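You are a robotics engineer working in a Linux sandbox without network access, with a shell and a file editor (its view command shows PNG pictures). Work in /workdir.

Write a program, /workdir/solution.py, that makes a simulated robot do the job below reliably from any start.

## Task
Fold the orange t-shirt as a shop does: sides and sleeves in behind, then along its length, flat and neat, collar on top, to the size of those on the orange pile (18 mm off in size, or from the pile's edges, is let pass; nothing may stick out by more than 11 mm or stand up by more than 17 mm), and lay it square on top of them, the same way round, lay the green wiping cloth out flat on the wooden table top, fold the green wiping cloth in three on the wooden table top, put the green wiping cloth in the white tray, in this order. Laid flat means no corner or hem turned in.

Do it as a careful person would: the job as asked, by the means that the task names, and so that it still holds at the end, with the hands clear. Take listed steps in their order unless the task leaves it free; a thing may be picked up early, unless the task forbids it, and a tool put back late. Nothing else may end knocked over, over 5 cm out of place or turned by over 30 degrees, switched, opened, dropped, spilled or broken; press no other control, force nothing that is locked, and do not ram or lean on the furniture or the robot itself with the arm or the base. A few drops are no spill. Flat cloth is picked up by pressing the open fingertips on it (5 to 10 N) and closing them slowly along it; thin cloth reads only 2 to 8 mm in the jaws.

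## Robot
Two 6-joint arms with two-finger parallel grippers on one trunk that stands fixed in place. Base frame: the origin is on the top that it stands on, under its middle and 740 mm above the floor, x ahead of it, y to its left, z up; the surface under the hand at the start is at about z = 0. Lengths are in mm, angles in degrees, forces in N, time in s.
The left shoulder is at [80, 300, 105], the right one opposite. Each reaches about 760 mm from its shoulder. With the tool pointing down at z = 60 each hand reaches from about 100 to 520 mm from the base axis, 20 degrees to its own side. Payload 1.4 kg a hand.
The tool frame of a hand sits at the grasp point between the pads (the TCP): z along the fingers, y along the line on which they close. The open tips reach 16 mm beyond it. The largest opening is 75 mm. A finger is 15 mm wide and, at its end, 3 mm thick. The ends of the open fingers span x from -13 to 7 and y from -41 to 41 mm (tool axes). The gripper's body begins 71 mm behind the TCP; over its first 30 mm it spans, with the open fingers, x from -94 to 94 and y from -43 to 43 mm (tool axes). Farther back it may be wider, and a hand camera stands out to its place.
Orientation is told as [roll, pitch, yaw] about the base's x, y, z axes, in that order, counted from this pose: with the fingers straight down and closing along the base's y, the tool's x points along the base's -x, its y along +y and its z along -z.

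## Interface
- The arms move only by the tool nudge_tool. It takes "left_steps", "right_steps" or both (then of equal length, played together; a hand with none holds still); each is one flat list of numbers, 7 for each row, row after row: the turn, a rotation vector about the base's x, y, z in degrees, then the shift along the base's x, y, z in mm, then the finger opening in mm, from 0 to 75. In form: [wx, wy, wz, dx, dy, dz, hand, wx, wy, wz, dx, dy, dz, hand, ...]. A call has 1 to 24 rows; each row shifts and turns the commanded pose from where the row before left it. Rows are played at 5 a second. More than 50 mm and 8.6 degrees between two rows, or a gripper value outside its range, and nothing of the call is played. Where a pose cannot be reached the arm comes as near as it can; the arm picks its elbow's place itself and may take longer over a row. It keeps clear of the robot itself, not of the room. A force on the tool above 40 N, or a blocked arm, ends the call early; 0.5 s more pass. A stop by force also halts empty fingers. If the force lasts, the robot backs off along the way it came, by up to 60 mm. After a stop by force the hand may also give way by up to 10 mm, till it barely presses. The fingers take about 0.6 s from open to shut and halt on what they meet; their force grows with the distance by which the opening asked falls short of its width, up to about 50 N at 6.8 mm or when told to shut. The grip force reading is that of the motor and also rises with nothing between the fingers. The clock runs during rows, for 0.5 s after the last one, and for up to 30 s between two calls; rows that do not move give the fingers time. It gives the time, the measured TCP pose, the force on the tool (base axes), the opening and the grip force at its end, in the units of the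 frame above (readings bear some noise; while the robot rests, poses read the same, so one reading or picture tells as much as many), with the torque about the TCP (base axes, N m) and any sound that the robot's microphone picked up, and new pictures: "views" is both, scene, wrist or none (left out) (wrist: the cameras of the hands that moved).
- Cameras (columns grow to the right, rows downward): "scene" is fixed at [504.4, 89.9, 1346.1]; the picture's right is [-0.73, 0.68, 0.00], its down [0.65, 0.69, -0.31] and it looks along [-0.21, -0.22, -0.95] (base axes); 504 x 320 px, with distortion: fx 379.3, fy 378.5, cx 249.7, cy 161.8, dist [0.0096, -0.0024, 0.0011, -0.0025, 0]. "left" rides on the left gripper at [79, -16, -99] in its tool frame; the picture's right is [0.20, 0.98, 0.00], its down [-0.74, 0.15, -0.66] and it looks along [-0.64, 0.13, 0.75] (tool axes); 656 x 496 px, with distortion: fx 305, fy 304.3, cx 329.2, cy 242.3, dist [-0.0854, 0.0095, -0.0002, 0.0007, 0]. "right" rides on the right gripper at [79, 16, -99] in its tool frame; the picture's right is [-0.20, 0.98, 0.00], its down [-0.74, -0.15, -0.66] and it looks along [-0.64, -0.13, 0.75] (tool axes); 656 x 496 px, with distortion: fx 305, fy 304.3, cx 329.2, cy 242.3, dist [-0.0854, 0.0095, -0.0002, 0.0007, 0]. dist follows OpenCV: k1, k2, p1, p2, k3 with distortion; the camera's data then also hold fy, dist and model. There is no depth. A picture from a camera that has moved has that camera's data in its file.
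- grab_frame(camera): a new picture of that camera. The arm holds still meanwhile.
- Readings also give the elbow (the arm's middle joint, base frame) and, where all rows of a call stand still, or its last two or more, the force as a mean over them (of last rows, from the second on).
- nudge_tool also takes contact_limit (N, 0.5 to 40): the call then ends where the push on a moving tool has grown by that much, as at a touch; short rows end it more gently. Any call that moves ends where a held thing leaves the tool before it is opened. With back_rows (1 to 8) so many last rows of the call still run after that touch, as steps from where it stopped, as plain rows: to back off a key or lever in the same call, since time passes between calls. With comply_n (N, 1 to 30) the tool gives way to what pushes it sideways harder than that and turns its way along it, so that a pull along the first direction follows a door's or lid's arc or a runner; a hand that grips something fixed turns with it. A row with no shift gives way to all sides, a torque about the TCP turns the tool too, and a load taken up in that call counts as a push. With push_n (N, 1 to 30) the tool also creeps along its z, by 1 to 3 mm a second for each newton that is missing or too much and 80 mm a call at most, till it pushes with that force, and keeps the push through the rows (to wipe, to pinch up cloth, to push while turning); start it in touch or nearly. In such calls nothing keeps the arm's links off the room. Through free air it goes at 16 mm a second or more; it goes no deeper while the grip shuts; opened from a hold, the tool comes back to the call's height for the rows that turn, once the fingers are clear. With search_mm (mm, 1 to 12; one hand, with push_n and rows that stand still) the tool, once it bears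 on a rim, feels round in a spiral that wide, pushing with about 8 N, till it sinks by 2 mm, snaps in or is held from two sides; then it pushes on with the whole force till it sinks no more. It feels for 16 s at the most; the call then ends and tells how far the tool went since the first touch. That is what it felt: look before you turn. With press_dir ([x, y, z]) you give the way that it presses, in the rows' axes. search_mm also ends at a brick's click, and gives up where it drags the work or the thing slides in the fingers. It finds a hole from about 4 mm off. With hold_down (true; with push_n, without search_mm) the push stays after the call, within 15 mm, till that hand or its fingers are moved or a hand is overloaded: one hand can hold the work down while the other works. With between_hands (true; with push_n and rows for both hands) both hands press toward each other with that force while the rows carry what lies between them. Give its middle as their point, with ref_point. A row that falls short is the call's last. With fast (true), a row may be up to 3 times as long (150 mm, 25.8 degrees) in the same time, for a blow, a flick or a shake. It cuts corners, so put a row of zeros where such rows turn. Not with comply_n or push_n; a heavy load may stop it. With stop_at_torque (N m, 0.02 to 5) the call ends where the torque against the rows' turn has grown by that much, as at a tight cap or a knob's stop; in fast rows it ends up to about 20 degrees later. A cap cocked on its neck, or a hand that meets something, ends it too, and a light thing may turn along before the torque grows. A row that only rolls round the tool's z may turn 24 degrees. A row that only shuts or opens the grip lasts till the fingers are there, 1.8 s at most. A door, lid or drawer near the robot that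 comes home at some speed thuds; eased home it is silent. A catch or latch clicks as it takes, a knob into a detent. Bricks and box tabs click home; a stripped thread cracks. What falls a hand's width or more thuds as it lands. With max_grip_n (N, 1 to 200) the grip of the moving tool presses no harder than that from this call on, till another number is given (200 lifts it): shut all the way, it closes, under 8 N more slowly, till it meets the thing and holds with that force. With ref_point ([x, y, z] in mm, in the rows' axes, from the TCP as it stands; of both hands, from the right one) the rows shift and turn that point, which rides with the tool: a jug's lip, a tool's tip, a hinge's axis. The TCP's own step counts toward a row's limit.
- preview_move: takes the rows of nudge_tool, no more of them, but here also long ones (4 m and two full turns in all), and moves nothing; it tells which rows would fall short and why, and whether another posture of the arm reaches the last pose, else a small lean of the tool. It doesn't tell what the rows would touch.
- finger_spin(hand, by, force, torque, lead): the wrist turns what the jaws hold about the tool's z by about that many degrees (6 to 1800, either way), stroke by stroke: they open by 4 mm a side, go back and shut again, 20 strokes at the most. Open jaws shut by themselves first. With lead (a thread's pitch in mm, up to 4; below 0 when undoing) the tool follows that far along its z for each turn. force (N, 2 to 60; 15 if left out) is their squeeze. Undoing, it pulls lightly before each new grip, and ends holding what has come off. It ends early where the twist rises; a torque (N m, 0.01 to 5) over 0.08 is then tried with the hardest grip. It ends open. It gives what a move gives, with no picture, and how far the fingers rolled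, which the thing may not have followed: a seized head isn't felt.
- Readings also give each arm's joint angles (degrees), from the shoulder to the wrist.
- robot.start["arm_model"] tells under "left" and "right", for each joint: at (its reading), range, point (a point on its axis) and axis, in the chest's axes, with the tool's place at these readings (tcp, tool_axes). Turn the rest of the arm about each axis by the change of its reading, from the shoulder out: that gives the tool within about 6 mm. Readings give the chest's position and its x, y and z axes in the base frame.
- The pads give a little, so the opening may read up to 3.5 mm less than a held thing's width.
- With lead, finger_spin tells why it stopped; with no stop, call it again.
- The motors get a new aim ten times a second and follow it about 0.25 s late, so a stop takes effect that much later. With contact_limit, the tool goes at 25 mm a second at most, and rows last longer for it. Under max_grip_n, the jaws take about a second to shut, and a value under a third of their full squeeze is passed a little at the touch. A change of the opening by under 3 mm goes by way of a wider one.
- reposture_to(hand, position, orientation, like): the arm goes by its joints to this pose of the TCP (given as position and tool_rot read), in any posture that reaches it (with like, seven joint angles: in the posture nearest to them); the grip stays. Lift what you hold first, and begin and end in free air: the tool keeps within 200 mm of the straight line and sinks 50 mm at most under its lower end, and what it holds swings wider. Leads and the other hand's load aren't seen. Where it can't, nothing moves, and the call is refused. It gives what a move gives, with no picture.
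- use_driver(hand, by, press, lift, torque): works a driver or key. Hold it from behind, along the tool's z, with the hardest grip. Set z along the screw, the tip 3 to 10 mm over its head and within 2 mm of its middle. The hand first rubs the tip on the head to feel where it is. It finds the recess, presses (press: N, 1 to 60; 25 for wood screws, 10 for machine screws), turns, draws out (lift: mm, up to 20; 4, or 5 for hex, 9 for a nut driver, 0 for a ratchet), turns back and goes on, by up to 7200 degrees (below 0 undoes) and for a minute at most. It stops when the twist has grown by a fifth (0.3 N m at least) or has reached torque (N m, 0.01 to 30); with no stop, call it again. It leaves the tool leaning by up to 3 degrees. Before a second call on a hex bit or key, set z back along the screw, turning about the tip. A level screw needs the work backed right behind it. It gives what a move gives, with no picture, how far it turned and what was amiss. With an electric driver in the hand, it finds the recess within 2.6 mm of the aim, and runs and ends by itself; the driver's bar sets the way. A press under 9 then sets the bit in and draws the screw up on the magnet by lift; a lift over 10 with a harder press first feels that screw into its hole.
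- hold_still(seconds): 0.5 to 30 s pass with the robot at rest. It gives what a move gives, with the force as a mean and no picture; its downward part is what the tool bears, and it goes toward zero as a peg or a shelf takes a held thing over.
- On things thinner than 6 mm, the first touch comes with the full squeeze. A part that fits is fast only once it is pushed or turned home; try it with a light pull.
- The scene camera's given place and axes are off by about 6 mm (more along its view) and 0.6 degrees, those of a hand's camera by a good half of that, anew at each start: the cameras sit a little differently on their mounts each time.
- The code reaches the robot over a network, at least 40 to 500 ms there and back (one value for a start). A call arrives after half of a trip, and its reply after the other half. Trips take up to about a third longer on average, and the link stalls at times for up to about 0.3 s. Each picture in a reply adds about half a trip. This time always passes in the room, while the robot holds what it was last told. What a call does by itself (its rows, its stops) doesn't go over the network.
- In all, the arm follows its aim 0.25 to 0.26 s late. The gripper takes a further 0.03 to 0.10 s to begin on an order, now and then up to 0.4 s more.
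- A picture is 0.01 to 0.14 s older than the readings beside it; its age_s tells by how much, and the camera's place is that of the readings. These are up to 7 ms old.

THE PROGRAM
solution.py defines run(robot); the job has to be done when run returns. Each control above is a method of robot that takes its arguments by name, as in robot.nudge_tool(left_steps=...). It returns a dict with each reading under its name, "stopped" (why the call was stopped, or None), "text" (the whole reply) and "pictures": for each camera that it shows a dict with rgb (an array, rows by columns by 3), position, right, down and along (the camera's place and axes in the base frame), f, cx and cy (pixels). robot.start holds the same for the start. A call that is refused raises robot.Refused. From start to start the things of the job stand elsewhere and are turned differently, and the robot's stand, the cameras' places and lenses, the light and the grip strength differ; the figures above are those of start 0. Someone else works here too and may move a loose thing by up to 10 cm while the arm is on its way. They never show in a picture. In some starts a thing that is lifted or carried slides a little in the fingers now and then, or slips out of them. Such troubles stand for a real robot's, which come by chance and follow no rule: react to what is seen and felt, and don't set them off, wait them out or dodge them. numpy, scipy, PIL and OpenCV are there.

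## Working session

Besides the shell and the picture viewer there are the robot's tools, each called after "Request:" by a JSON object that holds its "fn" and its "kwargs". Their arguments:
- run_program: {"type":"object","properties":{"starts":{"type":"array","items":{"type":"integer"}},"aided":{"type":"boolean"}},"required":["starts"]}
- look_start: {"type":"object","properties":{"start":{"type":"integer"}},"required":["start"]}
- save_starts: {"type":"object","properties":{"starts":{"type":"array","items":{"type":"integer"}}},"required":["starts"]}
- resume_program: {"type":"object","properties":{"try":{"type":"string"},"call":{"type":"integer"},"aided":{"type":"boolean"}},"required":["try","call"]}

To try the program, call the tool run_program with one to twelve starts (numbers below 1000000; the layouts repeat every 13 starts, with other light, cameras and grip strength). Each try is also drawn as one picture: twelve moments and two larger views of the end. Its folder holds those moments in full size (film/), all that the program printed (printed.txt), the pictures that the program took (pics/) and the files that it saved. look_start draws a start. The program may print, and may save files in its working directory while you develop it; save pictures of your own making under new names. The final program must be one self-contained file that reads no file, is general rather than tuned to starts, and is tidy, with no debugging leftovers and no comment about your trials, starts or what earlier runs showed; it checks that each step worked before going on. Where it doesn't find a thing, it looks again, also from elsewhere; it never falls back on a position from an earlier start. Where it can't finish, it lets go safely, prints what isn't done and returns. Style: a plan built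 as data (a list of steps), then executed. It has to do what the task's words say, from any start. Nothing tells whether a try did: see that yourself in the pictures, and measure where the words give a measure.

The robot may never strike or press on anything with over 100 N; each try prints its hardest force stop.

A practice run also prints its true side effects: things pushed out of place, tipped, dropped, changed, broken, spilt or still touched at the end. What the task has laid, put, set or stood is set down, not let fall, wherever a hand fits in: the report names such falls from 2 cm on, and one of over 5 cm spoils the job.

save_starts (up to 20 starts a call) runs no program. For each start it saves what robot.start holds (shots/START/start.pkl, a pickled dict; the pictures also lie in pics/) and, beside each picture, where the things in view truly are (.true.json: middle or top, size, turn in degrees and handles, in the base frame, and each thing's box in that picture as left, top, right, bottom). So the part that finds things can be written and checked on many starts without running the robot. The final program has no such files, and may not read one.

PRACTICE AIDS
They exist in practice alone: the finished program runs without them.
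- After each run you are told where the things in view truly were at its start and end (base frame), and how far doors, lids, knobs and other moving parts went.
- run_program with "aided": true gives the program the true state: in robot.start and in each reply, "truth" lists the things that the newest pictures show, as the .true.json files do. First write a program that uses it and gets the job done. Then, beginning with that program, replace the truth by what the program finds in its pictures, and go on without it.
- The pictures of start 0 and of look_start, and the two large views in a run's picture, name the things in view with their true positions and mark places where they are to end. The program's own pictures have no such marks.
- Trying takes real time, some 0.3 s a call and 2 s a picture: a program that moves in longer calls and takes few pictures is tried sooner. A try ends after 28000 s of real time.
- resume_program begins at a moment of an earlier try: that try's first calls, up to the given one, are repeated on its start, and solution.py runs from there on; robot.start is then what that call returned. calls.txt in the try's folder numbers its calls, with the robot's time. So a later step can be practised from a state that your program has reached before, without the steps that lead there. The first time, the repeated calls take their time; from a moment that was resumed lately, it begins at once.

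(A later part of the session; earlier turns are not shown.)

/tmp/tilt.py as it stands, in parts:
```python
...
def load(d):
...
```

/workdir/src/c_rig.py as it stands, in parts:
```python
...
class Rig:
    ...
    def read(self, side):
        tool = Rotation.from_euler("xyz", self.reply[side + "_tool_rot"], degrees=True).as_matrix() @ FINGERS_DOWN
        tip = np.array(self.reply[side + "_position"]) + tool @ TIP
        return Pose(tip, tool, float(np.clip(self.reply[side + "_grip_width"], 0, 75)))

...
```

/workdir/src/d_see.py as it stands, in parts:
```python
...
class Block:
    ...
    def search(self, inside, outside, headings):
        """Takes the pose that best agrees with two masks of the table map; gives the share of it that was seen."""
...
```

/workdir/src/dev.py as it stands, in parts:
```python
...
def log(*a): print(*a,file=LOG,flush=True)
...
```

```bash
cd /workdir; cat > tools/pick.py <<'E'
import sys,glob,pickle,numpy as np
from PIL import Image, ImageDraw
# pick.py RUN W COLS box start:n ... ; top views with the green cloth's true corners
run,w,cols=sys.argv[1],int(sys.argv[2]),int(sys.argv[3]); x0,x1,y0,y1=map(float,sys.argv[4].split(','))
box=[int(v/1.5) for v in (450-y1,760-x1,450-y0,760-x0)]; h=int(w*(box[3]-box[1])/(box[2]-box[0])); cells=[]
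for a in sys.argv[5:]:
    s,ns=a.split(':'); L={e['n']:e for e in pickle.load(open(f'/workdir/runs/{run}_start{s}/log.pkl','rb'))}
    for n in ns.split(','):
        im=Image.open(f'/workdir/runs/{run}_start{s}/top_{int(n):03d}_s.png').crop(box).resize((w,h),Image.LANCZOS).point(lambda v:int(255*(v/255)**0.8)); d=ImageDraw.Draw(im); d.text((3,3),f'{s}:{n}',fill=(0,0,255))
        for t in L[int(n)].get('truth',[]):
            if t['name'].startswith('green'):
                for k,c in enumerate(t['own_corners']): d.text(((y1-c[1])/(y1-y0)*w-3,(x1-c[0])/(x1-x0)*h-5),'ABCD'[k],fill=(255,0,0))
        cells.append(im)
W=Image.new('RGB',(w*cols,h*-(-len(cells)//cols)))
for k,im in enumerate(cells): W.paste(im,(w*(k%cols),h*(k//cols)))
W.save('/workdir/v/a.png')
E
python3 tools/pick.py 019 325 6 130,700,-560,0 1:126,155,170,192,208 2:117,133,155,206,220,249,274 5:135,150,163,279,293 7:133,148,169,260,290 11:218,233 | tail -1; for s in 1 2 5; do echo == $s; sed -n '/STEP lay the green/,$p' runs/019_start$s/log.txt | grep -E 'taut|wings|pair|MISS|STEP|draw near' | cut -c1-200 | awk '/^taut/{t=t" "$2"/"$3; next} {if(t)print "taut"t; t=""; print}' | head -12; done
```

```text
== 1
STEP lay the green cloth out flat call 115 t 163.6
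MISS ['left']
MISS ['left']
taut 382/381 396/395 410/408 424/420
wings [ 439.6 -119.9] [([472.0, -195.0], 82, 100, 0.02), ([412.0, -166.0], 53, 93, 1.0), ([318.0, -292.0], 211, 115, 0.48), ([568.0, -529.0], 429, 89, 0.23)]
taut 201/205 215/206 229/212 243/219
draw near -67 23 10 350 230 0.78
STEP lay the green cloth out flat call 170 t 247.1
pair [ 312.2 -146. ] [ 338.2 -373.3] 1.63 True
MISS ['left']
taut 191/194 205/197 219/199
draw near -90 76 10 344 237 0.84
== 2
STEP lay the green cloth out flat call 106 t 148.8
taut 359/356 373/369 387/378 401/386 415/393
wings [ 442.4 -133.7] [([450.0, -122.0], 14, 104, 1.0), ([410.0, -127.0], 33, 142, 0.0), ([304.0, -290.0], 209, 114, 0.49), ([394.0, -422.0], 292, 143, 0.0), ([414.0, -453.0], 321, 137, 0.0), ([550.0,
MISS ['right']
taut 199/194 213/200 227/209 241/214
draw near -114 -16 20 349 201 0.71
STEP lay the green cloth out flat call 155 t 221.7
pair [562.  -82.9] [ 638.4 -296. ] 2.57 False
taut 338/336 352/347 366/356 380/364 394/370
wings [ 441.2 -131.8] [([464.0, -132.0], 23, 130, 0.0), ([398.0, -109.0], 49, 90, 0.33), ([290.0, -260.0], 198, 102, 1.0), ([383.0, -394.0], 269, 84, 1.0), ([536.0, -472.0], 353, 101, 0.9)]
taut 187/177 201/183 215/188
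draw near -97 59 11 335 239 0.8
== 5
STEP lay the green cloth out flat call 100 t 152.4
taut 400/394 414/407 428/415 442/421
wings [ 452.1 -128.3] [([472.0, -208.0], 82, 140, 0.0), ([414.0, -164.0], 52, 101, 0.93), ([326.0, -298.0], 211, 116, 0.37), ([371.0, -454.0], 336, 117, 0.3), ([591.0, -522.0], 417, 77, 0.79)]
taut 205/196 219/197
draw near -89 6 13 337 160 0.57
STEP lay the green cloth out flat call 163 t 260.3
STEP lay the green cloth out flat call 210 t 338.6
STEP lay the green cloth out flat call 228 t 369.6
taut 391/385 405/398 419/411 433/419 447/434
wings [ 450.3 -124.9] [([478.0, -206.0], 86, 133, 0.0), ([398.0, -144.0], 56, 92, 1.0), ([310.0, -294.0], 220, 125, 0.03), ([391.0, -438.0], 319, 114, 0.53), ([592.0, -513.0], 413, 40, 0.24)]
taut 208/194 222/197
draw near -98 35 14 351 189 0.65
```

View /workdir/v/a.png

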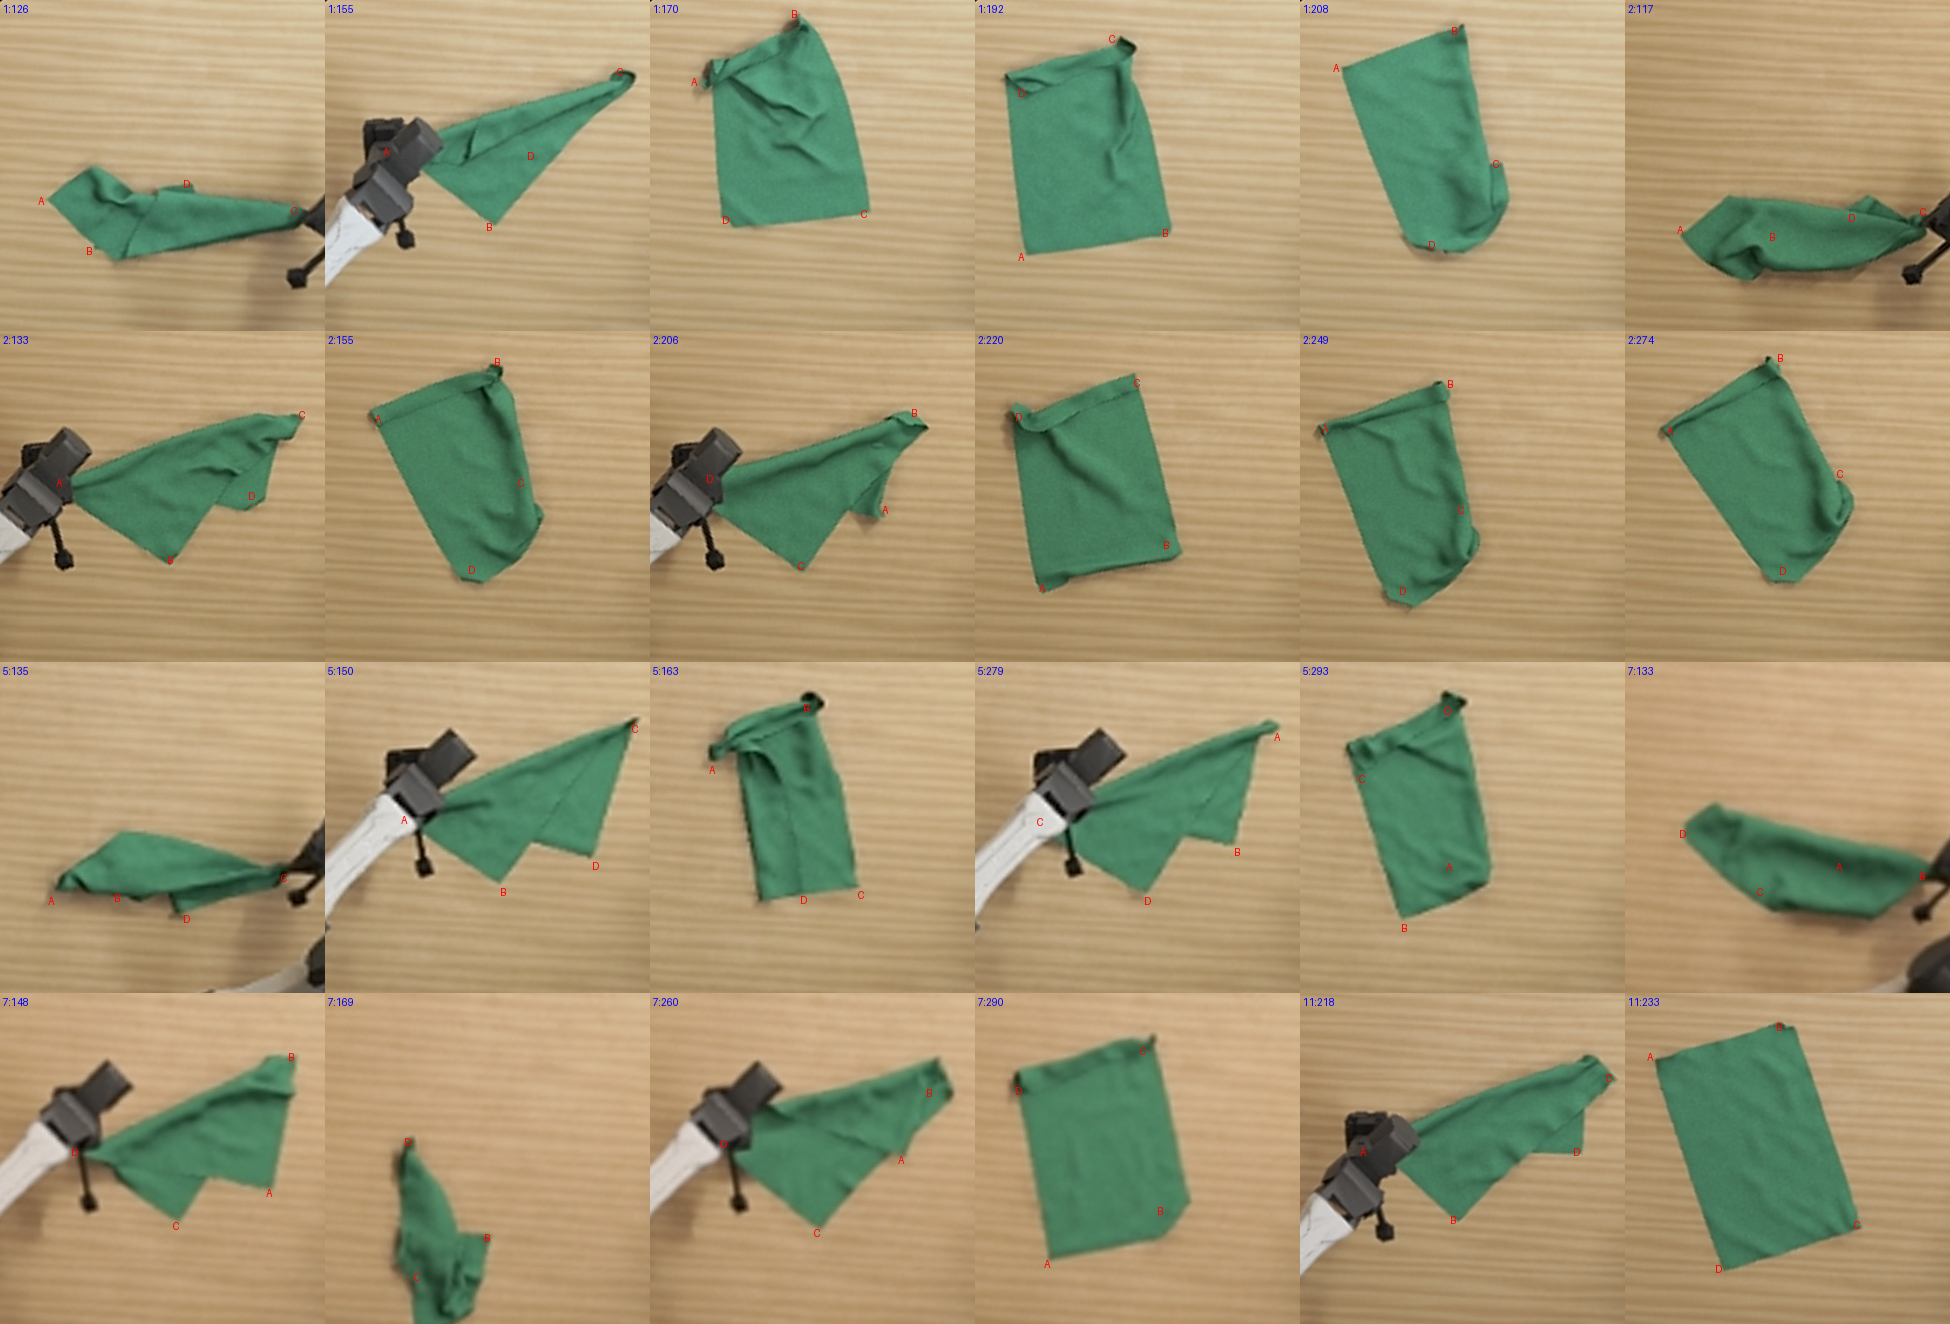

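```bash
cd /workdir; python3 - <<'E'
import glob
from PIL import Image, ImageDraw
fs=[]
for s in (11,4): fs+=sorted(glob.glob(f'runs/019_start{s}/w_*landed.png'))+sorted(glob.glob(f'runs/019_start{s}/w_*pileside.png'))
for s in (0,2,5):
    P=sorted(glob.glob(f'runs/019_start{s}/pics/*.png')); import pickle,re
    L=pickle.load(open(f'runs/019_start{s}/log.pkl','rb')); G=[e for e in L if e['pictures']]
    t=open(f'runs/019_start{s}/log.txt').read(); n=int(re.search(r'STEP turn the.*call (\d+)',t).group(1))
    fs.append(P[3+[k for k,e in enumerate(G) if e['n']>n][0]])
W=Image.new('RGB',(656*3,330*3))
for k,f in enumerate(fs):
    im=Image.open(f).convert('RGB').crop((0,0,656,330)).rotate(180).point(lambda v:int(255*(v/255)**0.75)); ImageDraw.Draw(im).text((3,3),f[5:],fill=(0,0,255)); W.paste(im,(656*(k%3),330*(k//3)))
W.save('v/a.png')
E
for s in 0 2 4 5 8 11; do grep TRUTH runs/019_start$s/log.txt | head -7 | sed -E "s/TRUTH ([0-9]+) .*'top_z': ([0-9.]+), 'own_corners': \[\[([^]]*)\], \[([^]]*)\].*/\1 z\2 (\3) (\4)/; s/\.0//g" | tr '\n' '|'; echo; done; grep -A12 'STEP turn' runs/019_start5/log.txt | cut -c1-200 | head -13;  grep -B1 -A2 'STEP turn' runs/019_start3/log.txt | cut -c1-200 | head -4
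```

```text
2 z7 (686, -51, 2) (679, -416, 3)|10 z57 (677, -153, 6) (678, -416, 2)|12 z55 (677, -154, 6) (678, -416, 2)|17 z27 (677, -153, 6) (678, -416, 2)|25 z50 (676, -154, 6) (673, -332, 8)|27 z50 (676, -154, 6) (671, -328, 11)|32 z27 (676, -154, 6) (670, -328, 11)|
2 z7 (701, -67, 2) (701, -431, 3)|10 z40 (693, -156, 12) (698, -431, 3)|12 z36 (693, -158, 14) (698, -431, 3)|17 z29 (693, -158, 13) (698, -431, 3)|25 z56 (693, -158, 13) (696, -352, 7)|27 z55 (692, -158, 13) (691, -345, 11)|32 z33 (693, -158, 13) (690, -343, 12)|
2 z7 (701, -67, 2) (701, -431, 3)|10 z51 (701, -157, 8) (701, -431, 3)|12 z46 (695, -166, 7) (701, -431, 3)|17 z26 (695, -166, 7) (701, -431, 3)|25 z52 (695, -166, 7) (693, -346, 10)|29 z27 (695, -166, 7) (692, -343, 12)|33 z26 (654, -68, 7) (699, -236, 11)|
2 z7 (701, -67, 2) (701, -431, 3)|10 z48 (701, -155, 7) (701, -431, 3)|12 z44 (696, -165, 7) (701, -431, 3)|17 z25 (696, -167, 7) (701, -431, 3)|25 z57 (695, -169, 7) (694, -353, 7)|29 z29 (695, -169, 7) (691, -348, 8)|33 z29 (633, -29, 7) (697, -192, 7)|
2 z7 (662, -52, 2) (659, -417, 3)|10 z50 (655, -141, 8) (657, -417, 2)|12 z46 (654, -142, 9) (657, -417, 2)|17 z28 (653, -146, 10) (657, -417, 2)|25 z60 (653, -146, 10) (654, -340, 7)|27 z58 (653, -146, 10) (649, -332, 12)|32 z28 (653, -146, 10) (648, -331, 12)|
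2 z7 (701, -67, 2) (701, -431, 3)|10 z44 (698, -159, 8) (701, -431, 3)|12 z42 (694, -162, 6) (701, -431, 3)|17 z26 (690, -165, 8) (701, -431, 3)|25 z57 (690, -167, 8) (691, -341, 6)|27 z59 (690, -167, 8) (690, -340, 7)|32 z32 (690, -167, 8) (687, -339, 6)|
STEP turn the shirt the same way round as the pile call 50 t 75.3
packet [ 574.5 -135.8] 23.0 240 223 0.92
 51 above    t=78.8 |r [ 482.6 -166.2   42.6] err[-3.4  3.6 -6.4] rot[ 0.4 -0.1  0.7] F[-1.9  0.3 -1.4] w40.2 
reg right [ 482.6 -166.2   42.6] pred [15.4  2.7] 7 [ 7.6 19.3 -7.3  0.5  2.   2.4] 0.84
edge right [ 489.9 -171.7] None head -65 tool [0.02, -0.05, -1.0] normal 203 fit 0.84
 54 press    t=81.3 |r [ 491.9 -187.7    7.8] err[ 7.1  6.6 13.6] rot[ 1.2 -2.4 -0.1] F[0.3 1.  3.2] w40.2 
 55 shut     t=83.4 |r [ 495.2 -184.5    6.7] err[ 0.2  3.8 20.7] rot[ 1.1 -1.2  0.3] F[-3.  -1.2  6.4] w1.8 
 56 held     t=84.2 |r [ 505.  -180.8   15.3] err[-6.7 -2.3  1.7] rot[-0.1  0.9  0. ] F[-3.6  0.   0. ] w1.8 
 58 carry    t=93.6 |r [ 535.9 -134.6   16.2] err[ 2.6 -3.8  0.6] rot[ 0.3 -0.4 -1.1] F[ 1.3  0.4 -0.3] w1.7 
 59 free     t=96.3 |r [ 551.4 -124.4   61.3] err[ 1.7 -0.8 -9.3] rot[-0.1  1.  -0.5] F[4.8 2.  0.9] w29.6 
TRUTH 61 100.2 {'centre': [433.0, -168.0, 14.0], 'top_z': 59.0, 'own_corners': [[287.0, -227.0, 7.0], [314.0, -54.0, 7.0], [413.0, -188.0, 5.0], [392.0, -138.0, 11.0]], 'lies_open': 0.29, 'neck': [333
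packet [ 429.2 -158.8] 171.3 251 205 0.96
STEP lay the shirt on the pile call 61 t 100.2
packet [ 561.1 -176.9] 9.2 244 182 1.06
STEP turn the shirt the same way round as the pile call 53 t 74.4
packet [ 561.1 -176.9] 9.2 244 182 1.06
SETBACK the packet has no straight fold
```

View /workdir/v/a.png

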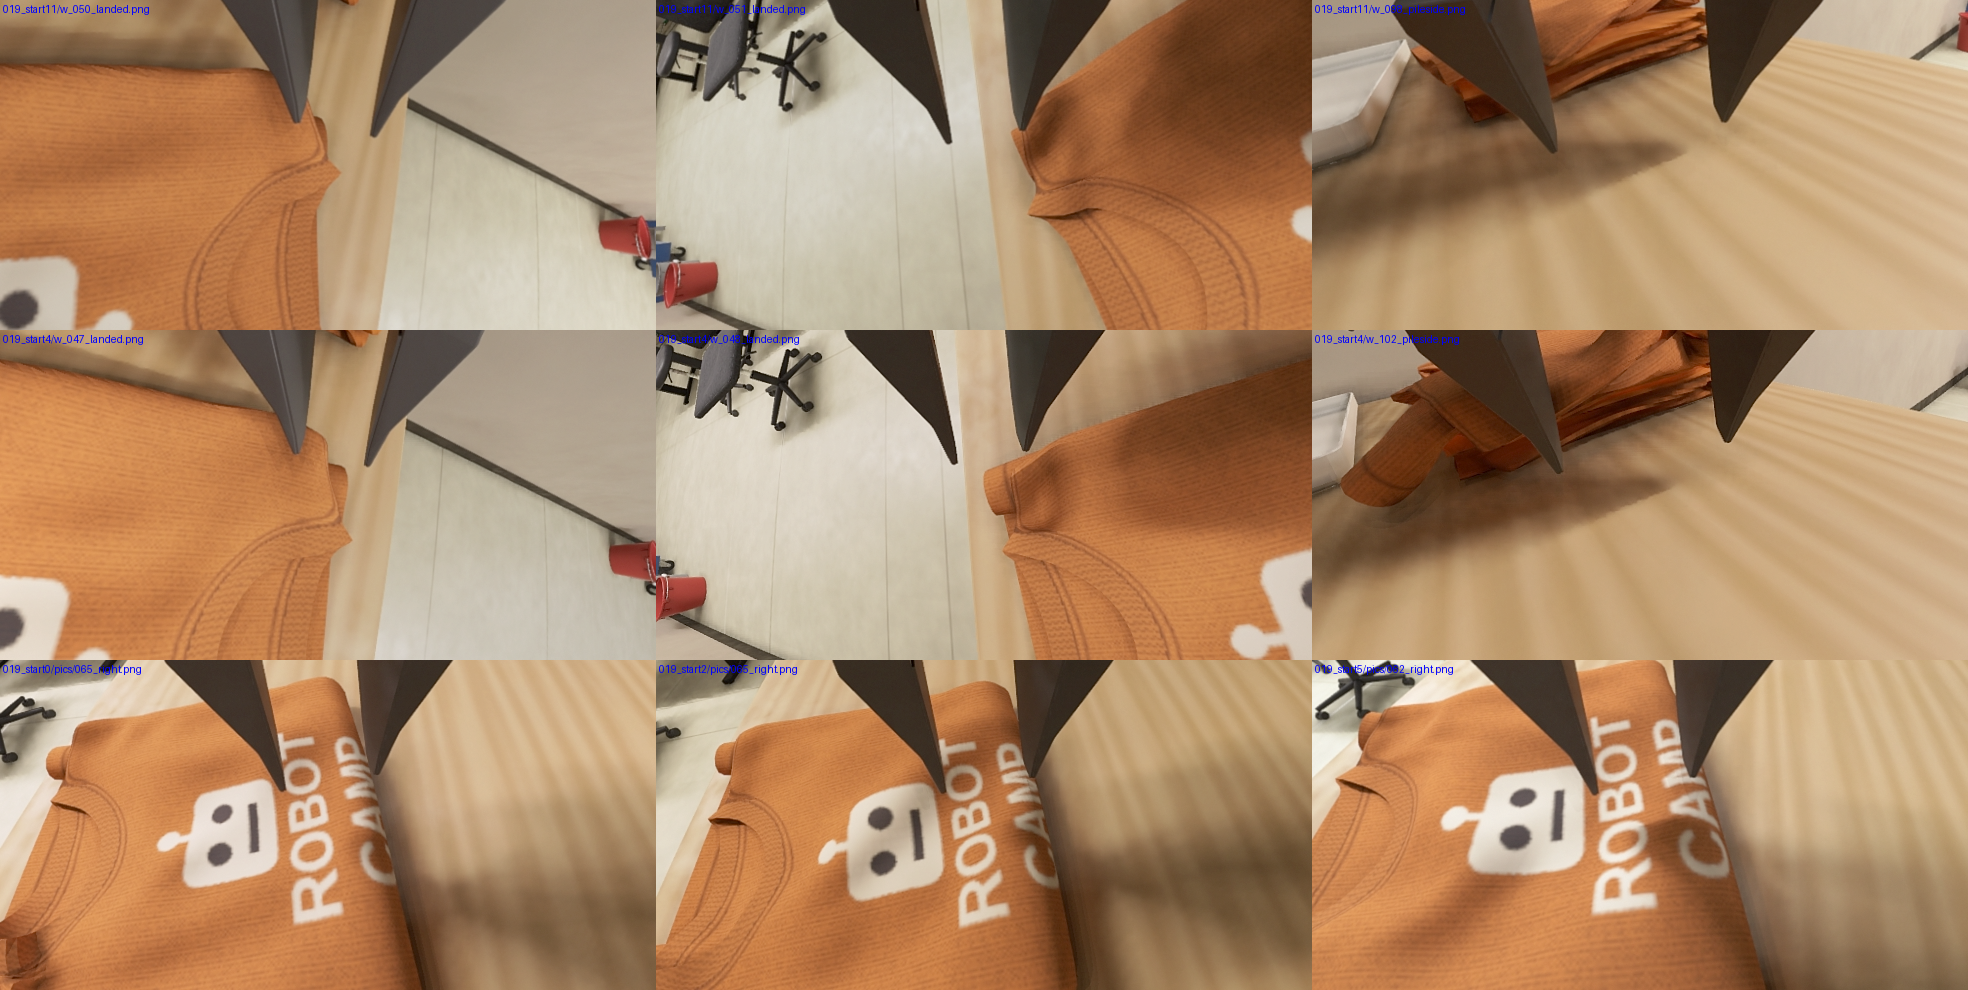

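```bash
cd /workdir; wc -l src/*; cat src/c_rig.py
```

```text
   164 src/a_kin.py
    61 src/b_cam.py
   224 src/c_rig.py
   274 src/d_see.py
    76 src/dev.py
    21 src/e10.py
    24 src/e11.py
    74 src/e12.py
    15 src/e13.py
    56 src/e2.py
    40 src/e3.py
    40 src/e4.py
    69 src/e5.py
    47 src/e6.py
    12 src/e7.py
    67 src/e8.py
    15 src/e9.py
   305 src/e_hand.py
   270 src/f_shirt.py
   355 src/g_green.py
    65 src/h_plan.py
    90 src/x1.py
   101 src/x2.py
  2465 total


# ------------------------------------------------------------------ motion

HULL = np.array([(x, y, z) for x in (-86, -40, 6) for y in (-48, 0, 48) for z in (-71, -101)]
                + [(x, y, z) for x in (60, 96) for y in (-36, 0, 36) for z in (-82, -120)], float)


class Pose:
    def __init__(self, tip, tool, opening=None):
        self.tip, self.tool, self.opening = np.array(tip, float), np.array(tool, float), opening

    @property
    def tcp(self):
        return self.tip - self.tool @ TIP

    def shifted(self, by, opening=None):
        return Pose(self.tip + by, self.tool, self.opening if opening is None else opening)

    def toward(self, other, share):
        spin = Rotation.from_rotvec(turn_between(self.tool, other.tool) * share, degrees=True).as_matrix()
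        return Pose(self.tip + (other.tip - self.tip) * share, spin @ self.tool,
                    self.opening + (other.opening - self.opening) * share)


class Offsets:
    """How far the scene camera's map lies from each hand's readings, learnt from the hand cameras.

    A Gaussian process: both hands share the scene camera's error, and each adds its own.
    """

    MIDDLE = np.array([400.0, -200.0])

    def __init__(self):
        self.samples = []

    def add(self, side, xy, shift):
        self.samples.append((side, np.array(xy), np.array(shift)))

    def covariance(self, side_a, a, side_b, b):
        linear = 0.018 ** 2 * ((a - self.MIDDLE) @ (b - self.MIDDLE))
        own = 5 ** 2 + linear + 3 ** 2 * math.exp(-np.sum((a - b) ** 2) / (2 * 150 ** 2))
        return 12 ** 2 + linear + (side_a == side_b) * own

    def at(self, side, xy):
        """The shift from reading to map there, and how unsure it is."""
        if not self.samples:
            return np.zeros(2), 18.0
        xy = np.array(xy[:2], float)
        known = np.array([[self.covariance(*a[:2], *b[:2]) for b in self.samples] for a in self.samples])
        link = np.array([self.covariance(side, xy, *a[:2]) for a in self.samples])
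        weights = np.linalg.solve(known + 9 * np.eye(len(link)), link)
        doubt = max(self.covariance(side, xy, side, xy) - weights @ link, 0)
        return weights @ np.array([a[2] for a in self.samples]), math.sqrt(doubt + 25)

    def to_arm(self, side, xy):
        return np.array(xy[:2]) - self.at(side, xy)[0]


PARKED = {"left": 0.0, "right": -85.0}
PARKED_AHEAD = {"left": 0.0, "right": 35.0}
PARKED_RIGHT = {"left": -70.0, "right": -85.0}
LOOKOUTS = (("left", (400, 200)), ("right", (420, -230)), ("right", (230, -540)))


class Rig:
    """Both arms: keeps the commanded poses and turns paths into rows."""

    def __init__(self, robot):
        self.robot, self.reply = robot, dict(robot.start)
        self.arms = {side: Arm(side, robot.start) for side in SIDES}
        self.aim = {side: self.read(side) for side in SIDES}
        self.adrift = set()
        self.offsets = Offsets()
        self.obstacles = {}
        self.scene = None

    def read(self, side):
        tool = Rotation.from_euler("xyz", self.reply[side + "_tool_rot"], degrees=True).as_matrix() @ FINGERS_DOWN
        tip = np.array(self.reply[side + "_position"]) + tool @ TIP
        return Pose(tip, tool, float(np.clip(self.reply[side + "_grip_width"], 0, 75)))

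    def rows_along(self, paths, speed, grip_speed):
        """One pose a row for each hand; the hands pass their waypoints together."""
        def between(starts, goals, shift, spin, opening):
            count = max(max(np.linalg.norm(goal.tcp - starts[side].tcp) / shift, abs(goal.opening - starts[side].opening) / opening,
                            np.linalg.norm(turn_between(starts[side].tool, goal.tool)) / spin, 1) for side, goal in goals.items())
            count = math.ceil(count - 1e-6)
            return [{side: starts[side].toward(goal, (n + 1) / count) for side, goal in goals.items()} for n in range(count)]

        last = {side: self.aim[side] for side in paths}
        rows = [last]
        for k in range(max(map(len, paths.values()))):
            goals = {side: path[min(k, len(path) - 1)] for side, path in paths.items()}
            goals = {side: Pose(goal.tip, goal.tool, last[side].opening if goal.opening is None else goal.opening)
                     for side, goal in goals.items()}
            for row in between(last, goals, min(speed / 5, 120), np.clip(speed / 25, 8, 20), grip_speed / 5):
                reached = {side: Pose(*self.arms[side].nearest(pose.tip, pose.tool), pose.opening) for side, pose in row.items()}
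                rows += between(rows[-1], reached, 145, 25, 80)
            last = goals
        return {side: [row[side] for row in rows[1:]] for side in paths}

    def move(self, paths, speed=200.0, grip_speed=150.0, **options):
        """Plays the waypoints of one hand or both. Tells why it stopped early, else None."""
        rows, self.scene = self.rows_along(paths, speed, grip_speed), None
        count = len(next(iter(rows.values())))
        for first in range(0, count, 24):
            steps = {}
            for side in rows:
                poses = [self.aim[side]] + rows[side][first:first + 24]
                steps[side + "_steps"] = [[*turn_between(a.tool, b.tool), *(b.tcp - a.tcp), min(max(b.opening, 0), 75)]
                                          for a, b in zip(poses, poses[1:])]
                self.aim[side] = poses[-1]
            table = np.vstack(list(steps.values()))
            extra = dict(options)
            if np.linalg.norm(table[:, :3], axis=1).max() > 8.5 or np.linalg.norm(table[:, 3:6], axis=1).max() > 49.5:
                extra["fast"] = True
            self.reply = self.robot.nudge_tool(**{k: [float(v) for row in t for v in row] for k, t in steps.items()}, **extra)
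            short = [line for line in self.reply["text"].splitlines() if "out of reach" in line]
            if self.reply["stopped"] or short:
                for side in rows:
                    here = self.read(side)
                    self.aim[side] = Pose(here.tip, here.tool, self.aim[side].opening)
                self.adrift |= set(rows)
                return self.reply["stopped"] or short[0]
        return None

    def pose(self, side, xy, z, heading=None, opening=None, lean=0.0, roll=0.0):
        """A pose with the fingers as steep as the arm allows, but leaning by at least `lean`."""
        arm, tip = self.arms[side], at_height(xy, z)
        heading = arm.outward(tip) if heading is None else heading
        return Pose(tip, tool_axes(heading, arm.easy_lean(tip, heading, roll, lean), roll), opening)

    def headroom(self, side, pose):
        """How far the gripper's body and camera are above the table and the obstacles, which are blocks with their heights."""
        hull = pose.tcp + HULL @ pose.tool.T
        xy, floor = hull[:, :2] + self.offsets.at(side, pose.tip)[0], np.zeros(len(hull))
        for block, top in self.obstacles.items():
            gap = (np.abs(block.frame.local(xy)) - [block.length / 2, block.width / 2]).max(axis=1)
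            floor = np.maximum(floor, top - 2.5 * np.maximum(gap - 6, 0))
        return (hull[:, 2] - floor).min()

    def tilted(self, side, xy, z, tool, opening=None):
        """A pose with the given axes, tilted as far as its reach demands and raised as far as obstacles do."""
        tip = at_height(xy, z)
        for share in (0.7, 1.0):
            pose = Pose(tip, self.arms[side].eased(tip, tool), opening)
            tip = tip + share * max(14 - self.headroom(side, pose), 0) * UP
        return Pose(tip, pose.tool, opening)

    def contact(self, side, xy):
        """What the tip's height reads when it touches the table; the arm sags as it stretches."""
        return 2 + 6 * (np.linalg.norm(np.asarray(xy)[:2] - self.arms[side].base[:2]) / 600) ** 2

    def droop(self, pose):
        """How a leaning hand hangs in the play of its joints, unseen by the readings: a turn in the tool's axes."""
        pull = np.cross(pose.tool[:, 2], -UP)
        return pose.tool.T @ unit(pull) * 3.5 * math.tanh(np.linalg.norm(pull) / 0.25)

    def pressing(self, side, pose, newtons, sideways=(0, 0)):
        return Pose(*self.arms[side].pushing(pose.tip, pose.tool, at_height(sideways, -newtons)), pose.opening)

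    def by_joints(self, side, start, goal, count):
        """Waypoints from one pose to another, straight in the joints, which keeps them within reach."""
        arm = self.arms[side]
        q0, q1 = arm.solve(start.tip, start.tool)[0], arm.solve(goal.tip, goal.tool)[0]
        return [Pose(*arm.frames(q0 + (q1 - q0) * (k + 1) / count)[2:], goal.opening) for k in range(count)]

    def travel(self, goals, **options):
        """Free moves from poses above the work to others."""
        count = 1
        for side, goal in goals.items():
            arm, start = self.arms[side], self.aim[side]
            swing = np.abs(arm.solve(goal.tip, goal.tool)[0] - arm.solve(start.tip, start.tool)[0]).max()
            count = max(count, math.ceil(np.linalg.norm(goal.tip - start.tip) / 80), math.ceil(swing / 16))
        paths = {side: self.by_joints(side, self.aim[side], goal, count) for side, goal in goals.items()}
        return self.move(paths, speed=600, grip_speed=400, **options)

    def park(self, headings=PARKED):
        """Draws the arms back from the table's middle, out of the scene camera's way."""
        goals = {side: self.pose(side, self.arms[side].base[:2] + 200 * along(heading), 200) for side, heading in headings.items()}
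        goals = {side: goal for side, goal in goals.items() if np.linalg.norm(goal.tip - self.aim[side].tip) > 1}
        if goals:
            self.travel(goals)
        for side in self.adrift & set(goals):
            goal = goals[side]
            joints = np.insert(self.arms[side].solve(goal.tip, goal.tool)[0], 2, 0.0)
            angles = Rotation.from_matrix(goal.tool @ FINGERS_DOWN).as_euler("xyz", degrees=True)
            self.reply = self.robot.reposture_to(hand=side, position=goal.tcp.tolist(), orientation=angles.tolist(),
                                                 like=joints.tolist())
            self.aim[side] = Pose(goal.tip, goal.tool, self.aim[side].opening)
            self.adrift.discard(side)

    def skeleton(self, side, pose):
        """Points along an arm's middle line, and on to its hand camera."""
        arm = self.arms[side]
        joints, axes, _, _ = arm.frames(arm.solve(pose.tip, pose.tool)[0])
        motor = joints[4] - 45 * axes[4] * arm.mirror[1, 1]
        chain = [*joints[1:5], motor, joints[4], pose.tip - 70 * pose.tool[:, 2], pose.tcp + pose.tool @ [55, 0, -100]]
        return np.vstack([np.linspace(a, b, 6) for a, b in zip(chain, chain[1:])])

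    def look(self, name):
        """A camera's picture; that of the scene is kept till an arm moves."""
        if name == "scene" and self.scene:
            return self.scene
        picture = Picture(self.robot.grab_frame(camera=name)["pictures"][name])
        if name in SIDES:
            picture.hide_gripper(self.read(name))
        else:
            self.scene = picture
            for side in SIDES:
                picture.hide_arm(self.skeleton(side, self.read(side)))
            report(self, picture)  #dev
        return picture

    def views(self, parking):
        """Pictures of the table: from the scene camera with the arms here and there, then from the hands held high."""
        for headings in [parking] + [other for other in (PARKED, PARKED_AHEAD, PARKED_RIGHT) if other is not parking]:
            self.park(headings)
            yield self.look("scene")
        for side, xy in LOOKOUTS:
            self.park()
            self.travel({side: self.pose(side, xy, 300, lean=30)})
            yield self.look(side)
```

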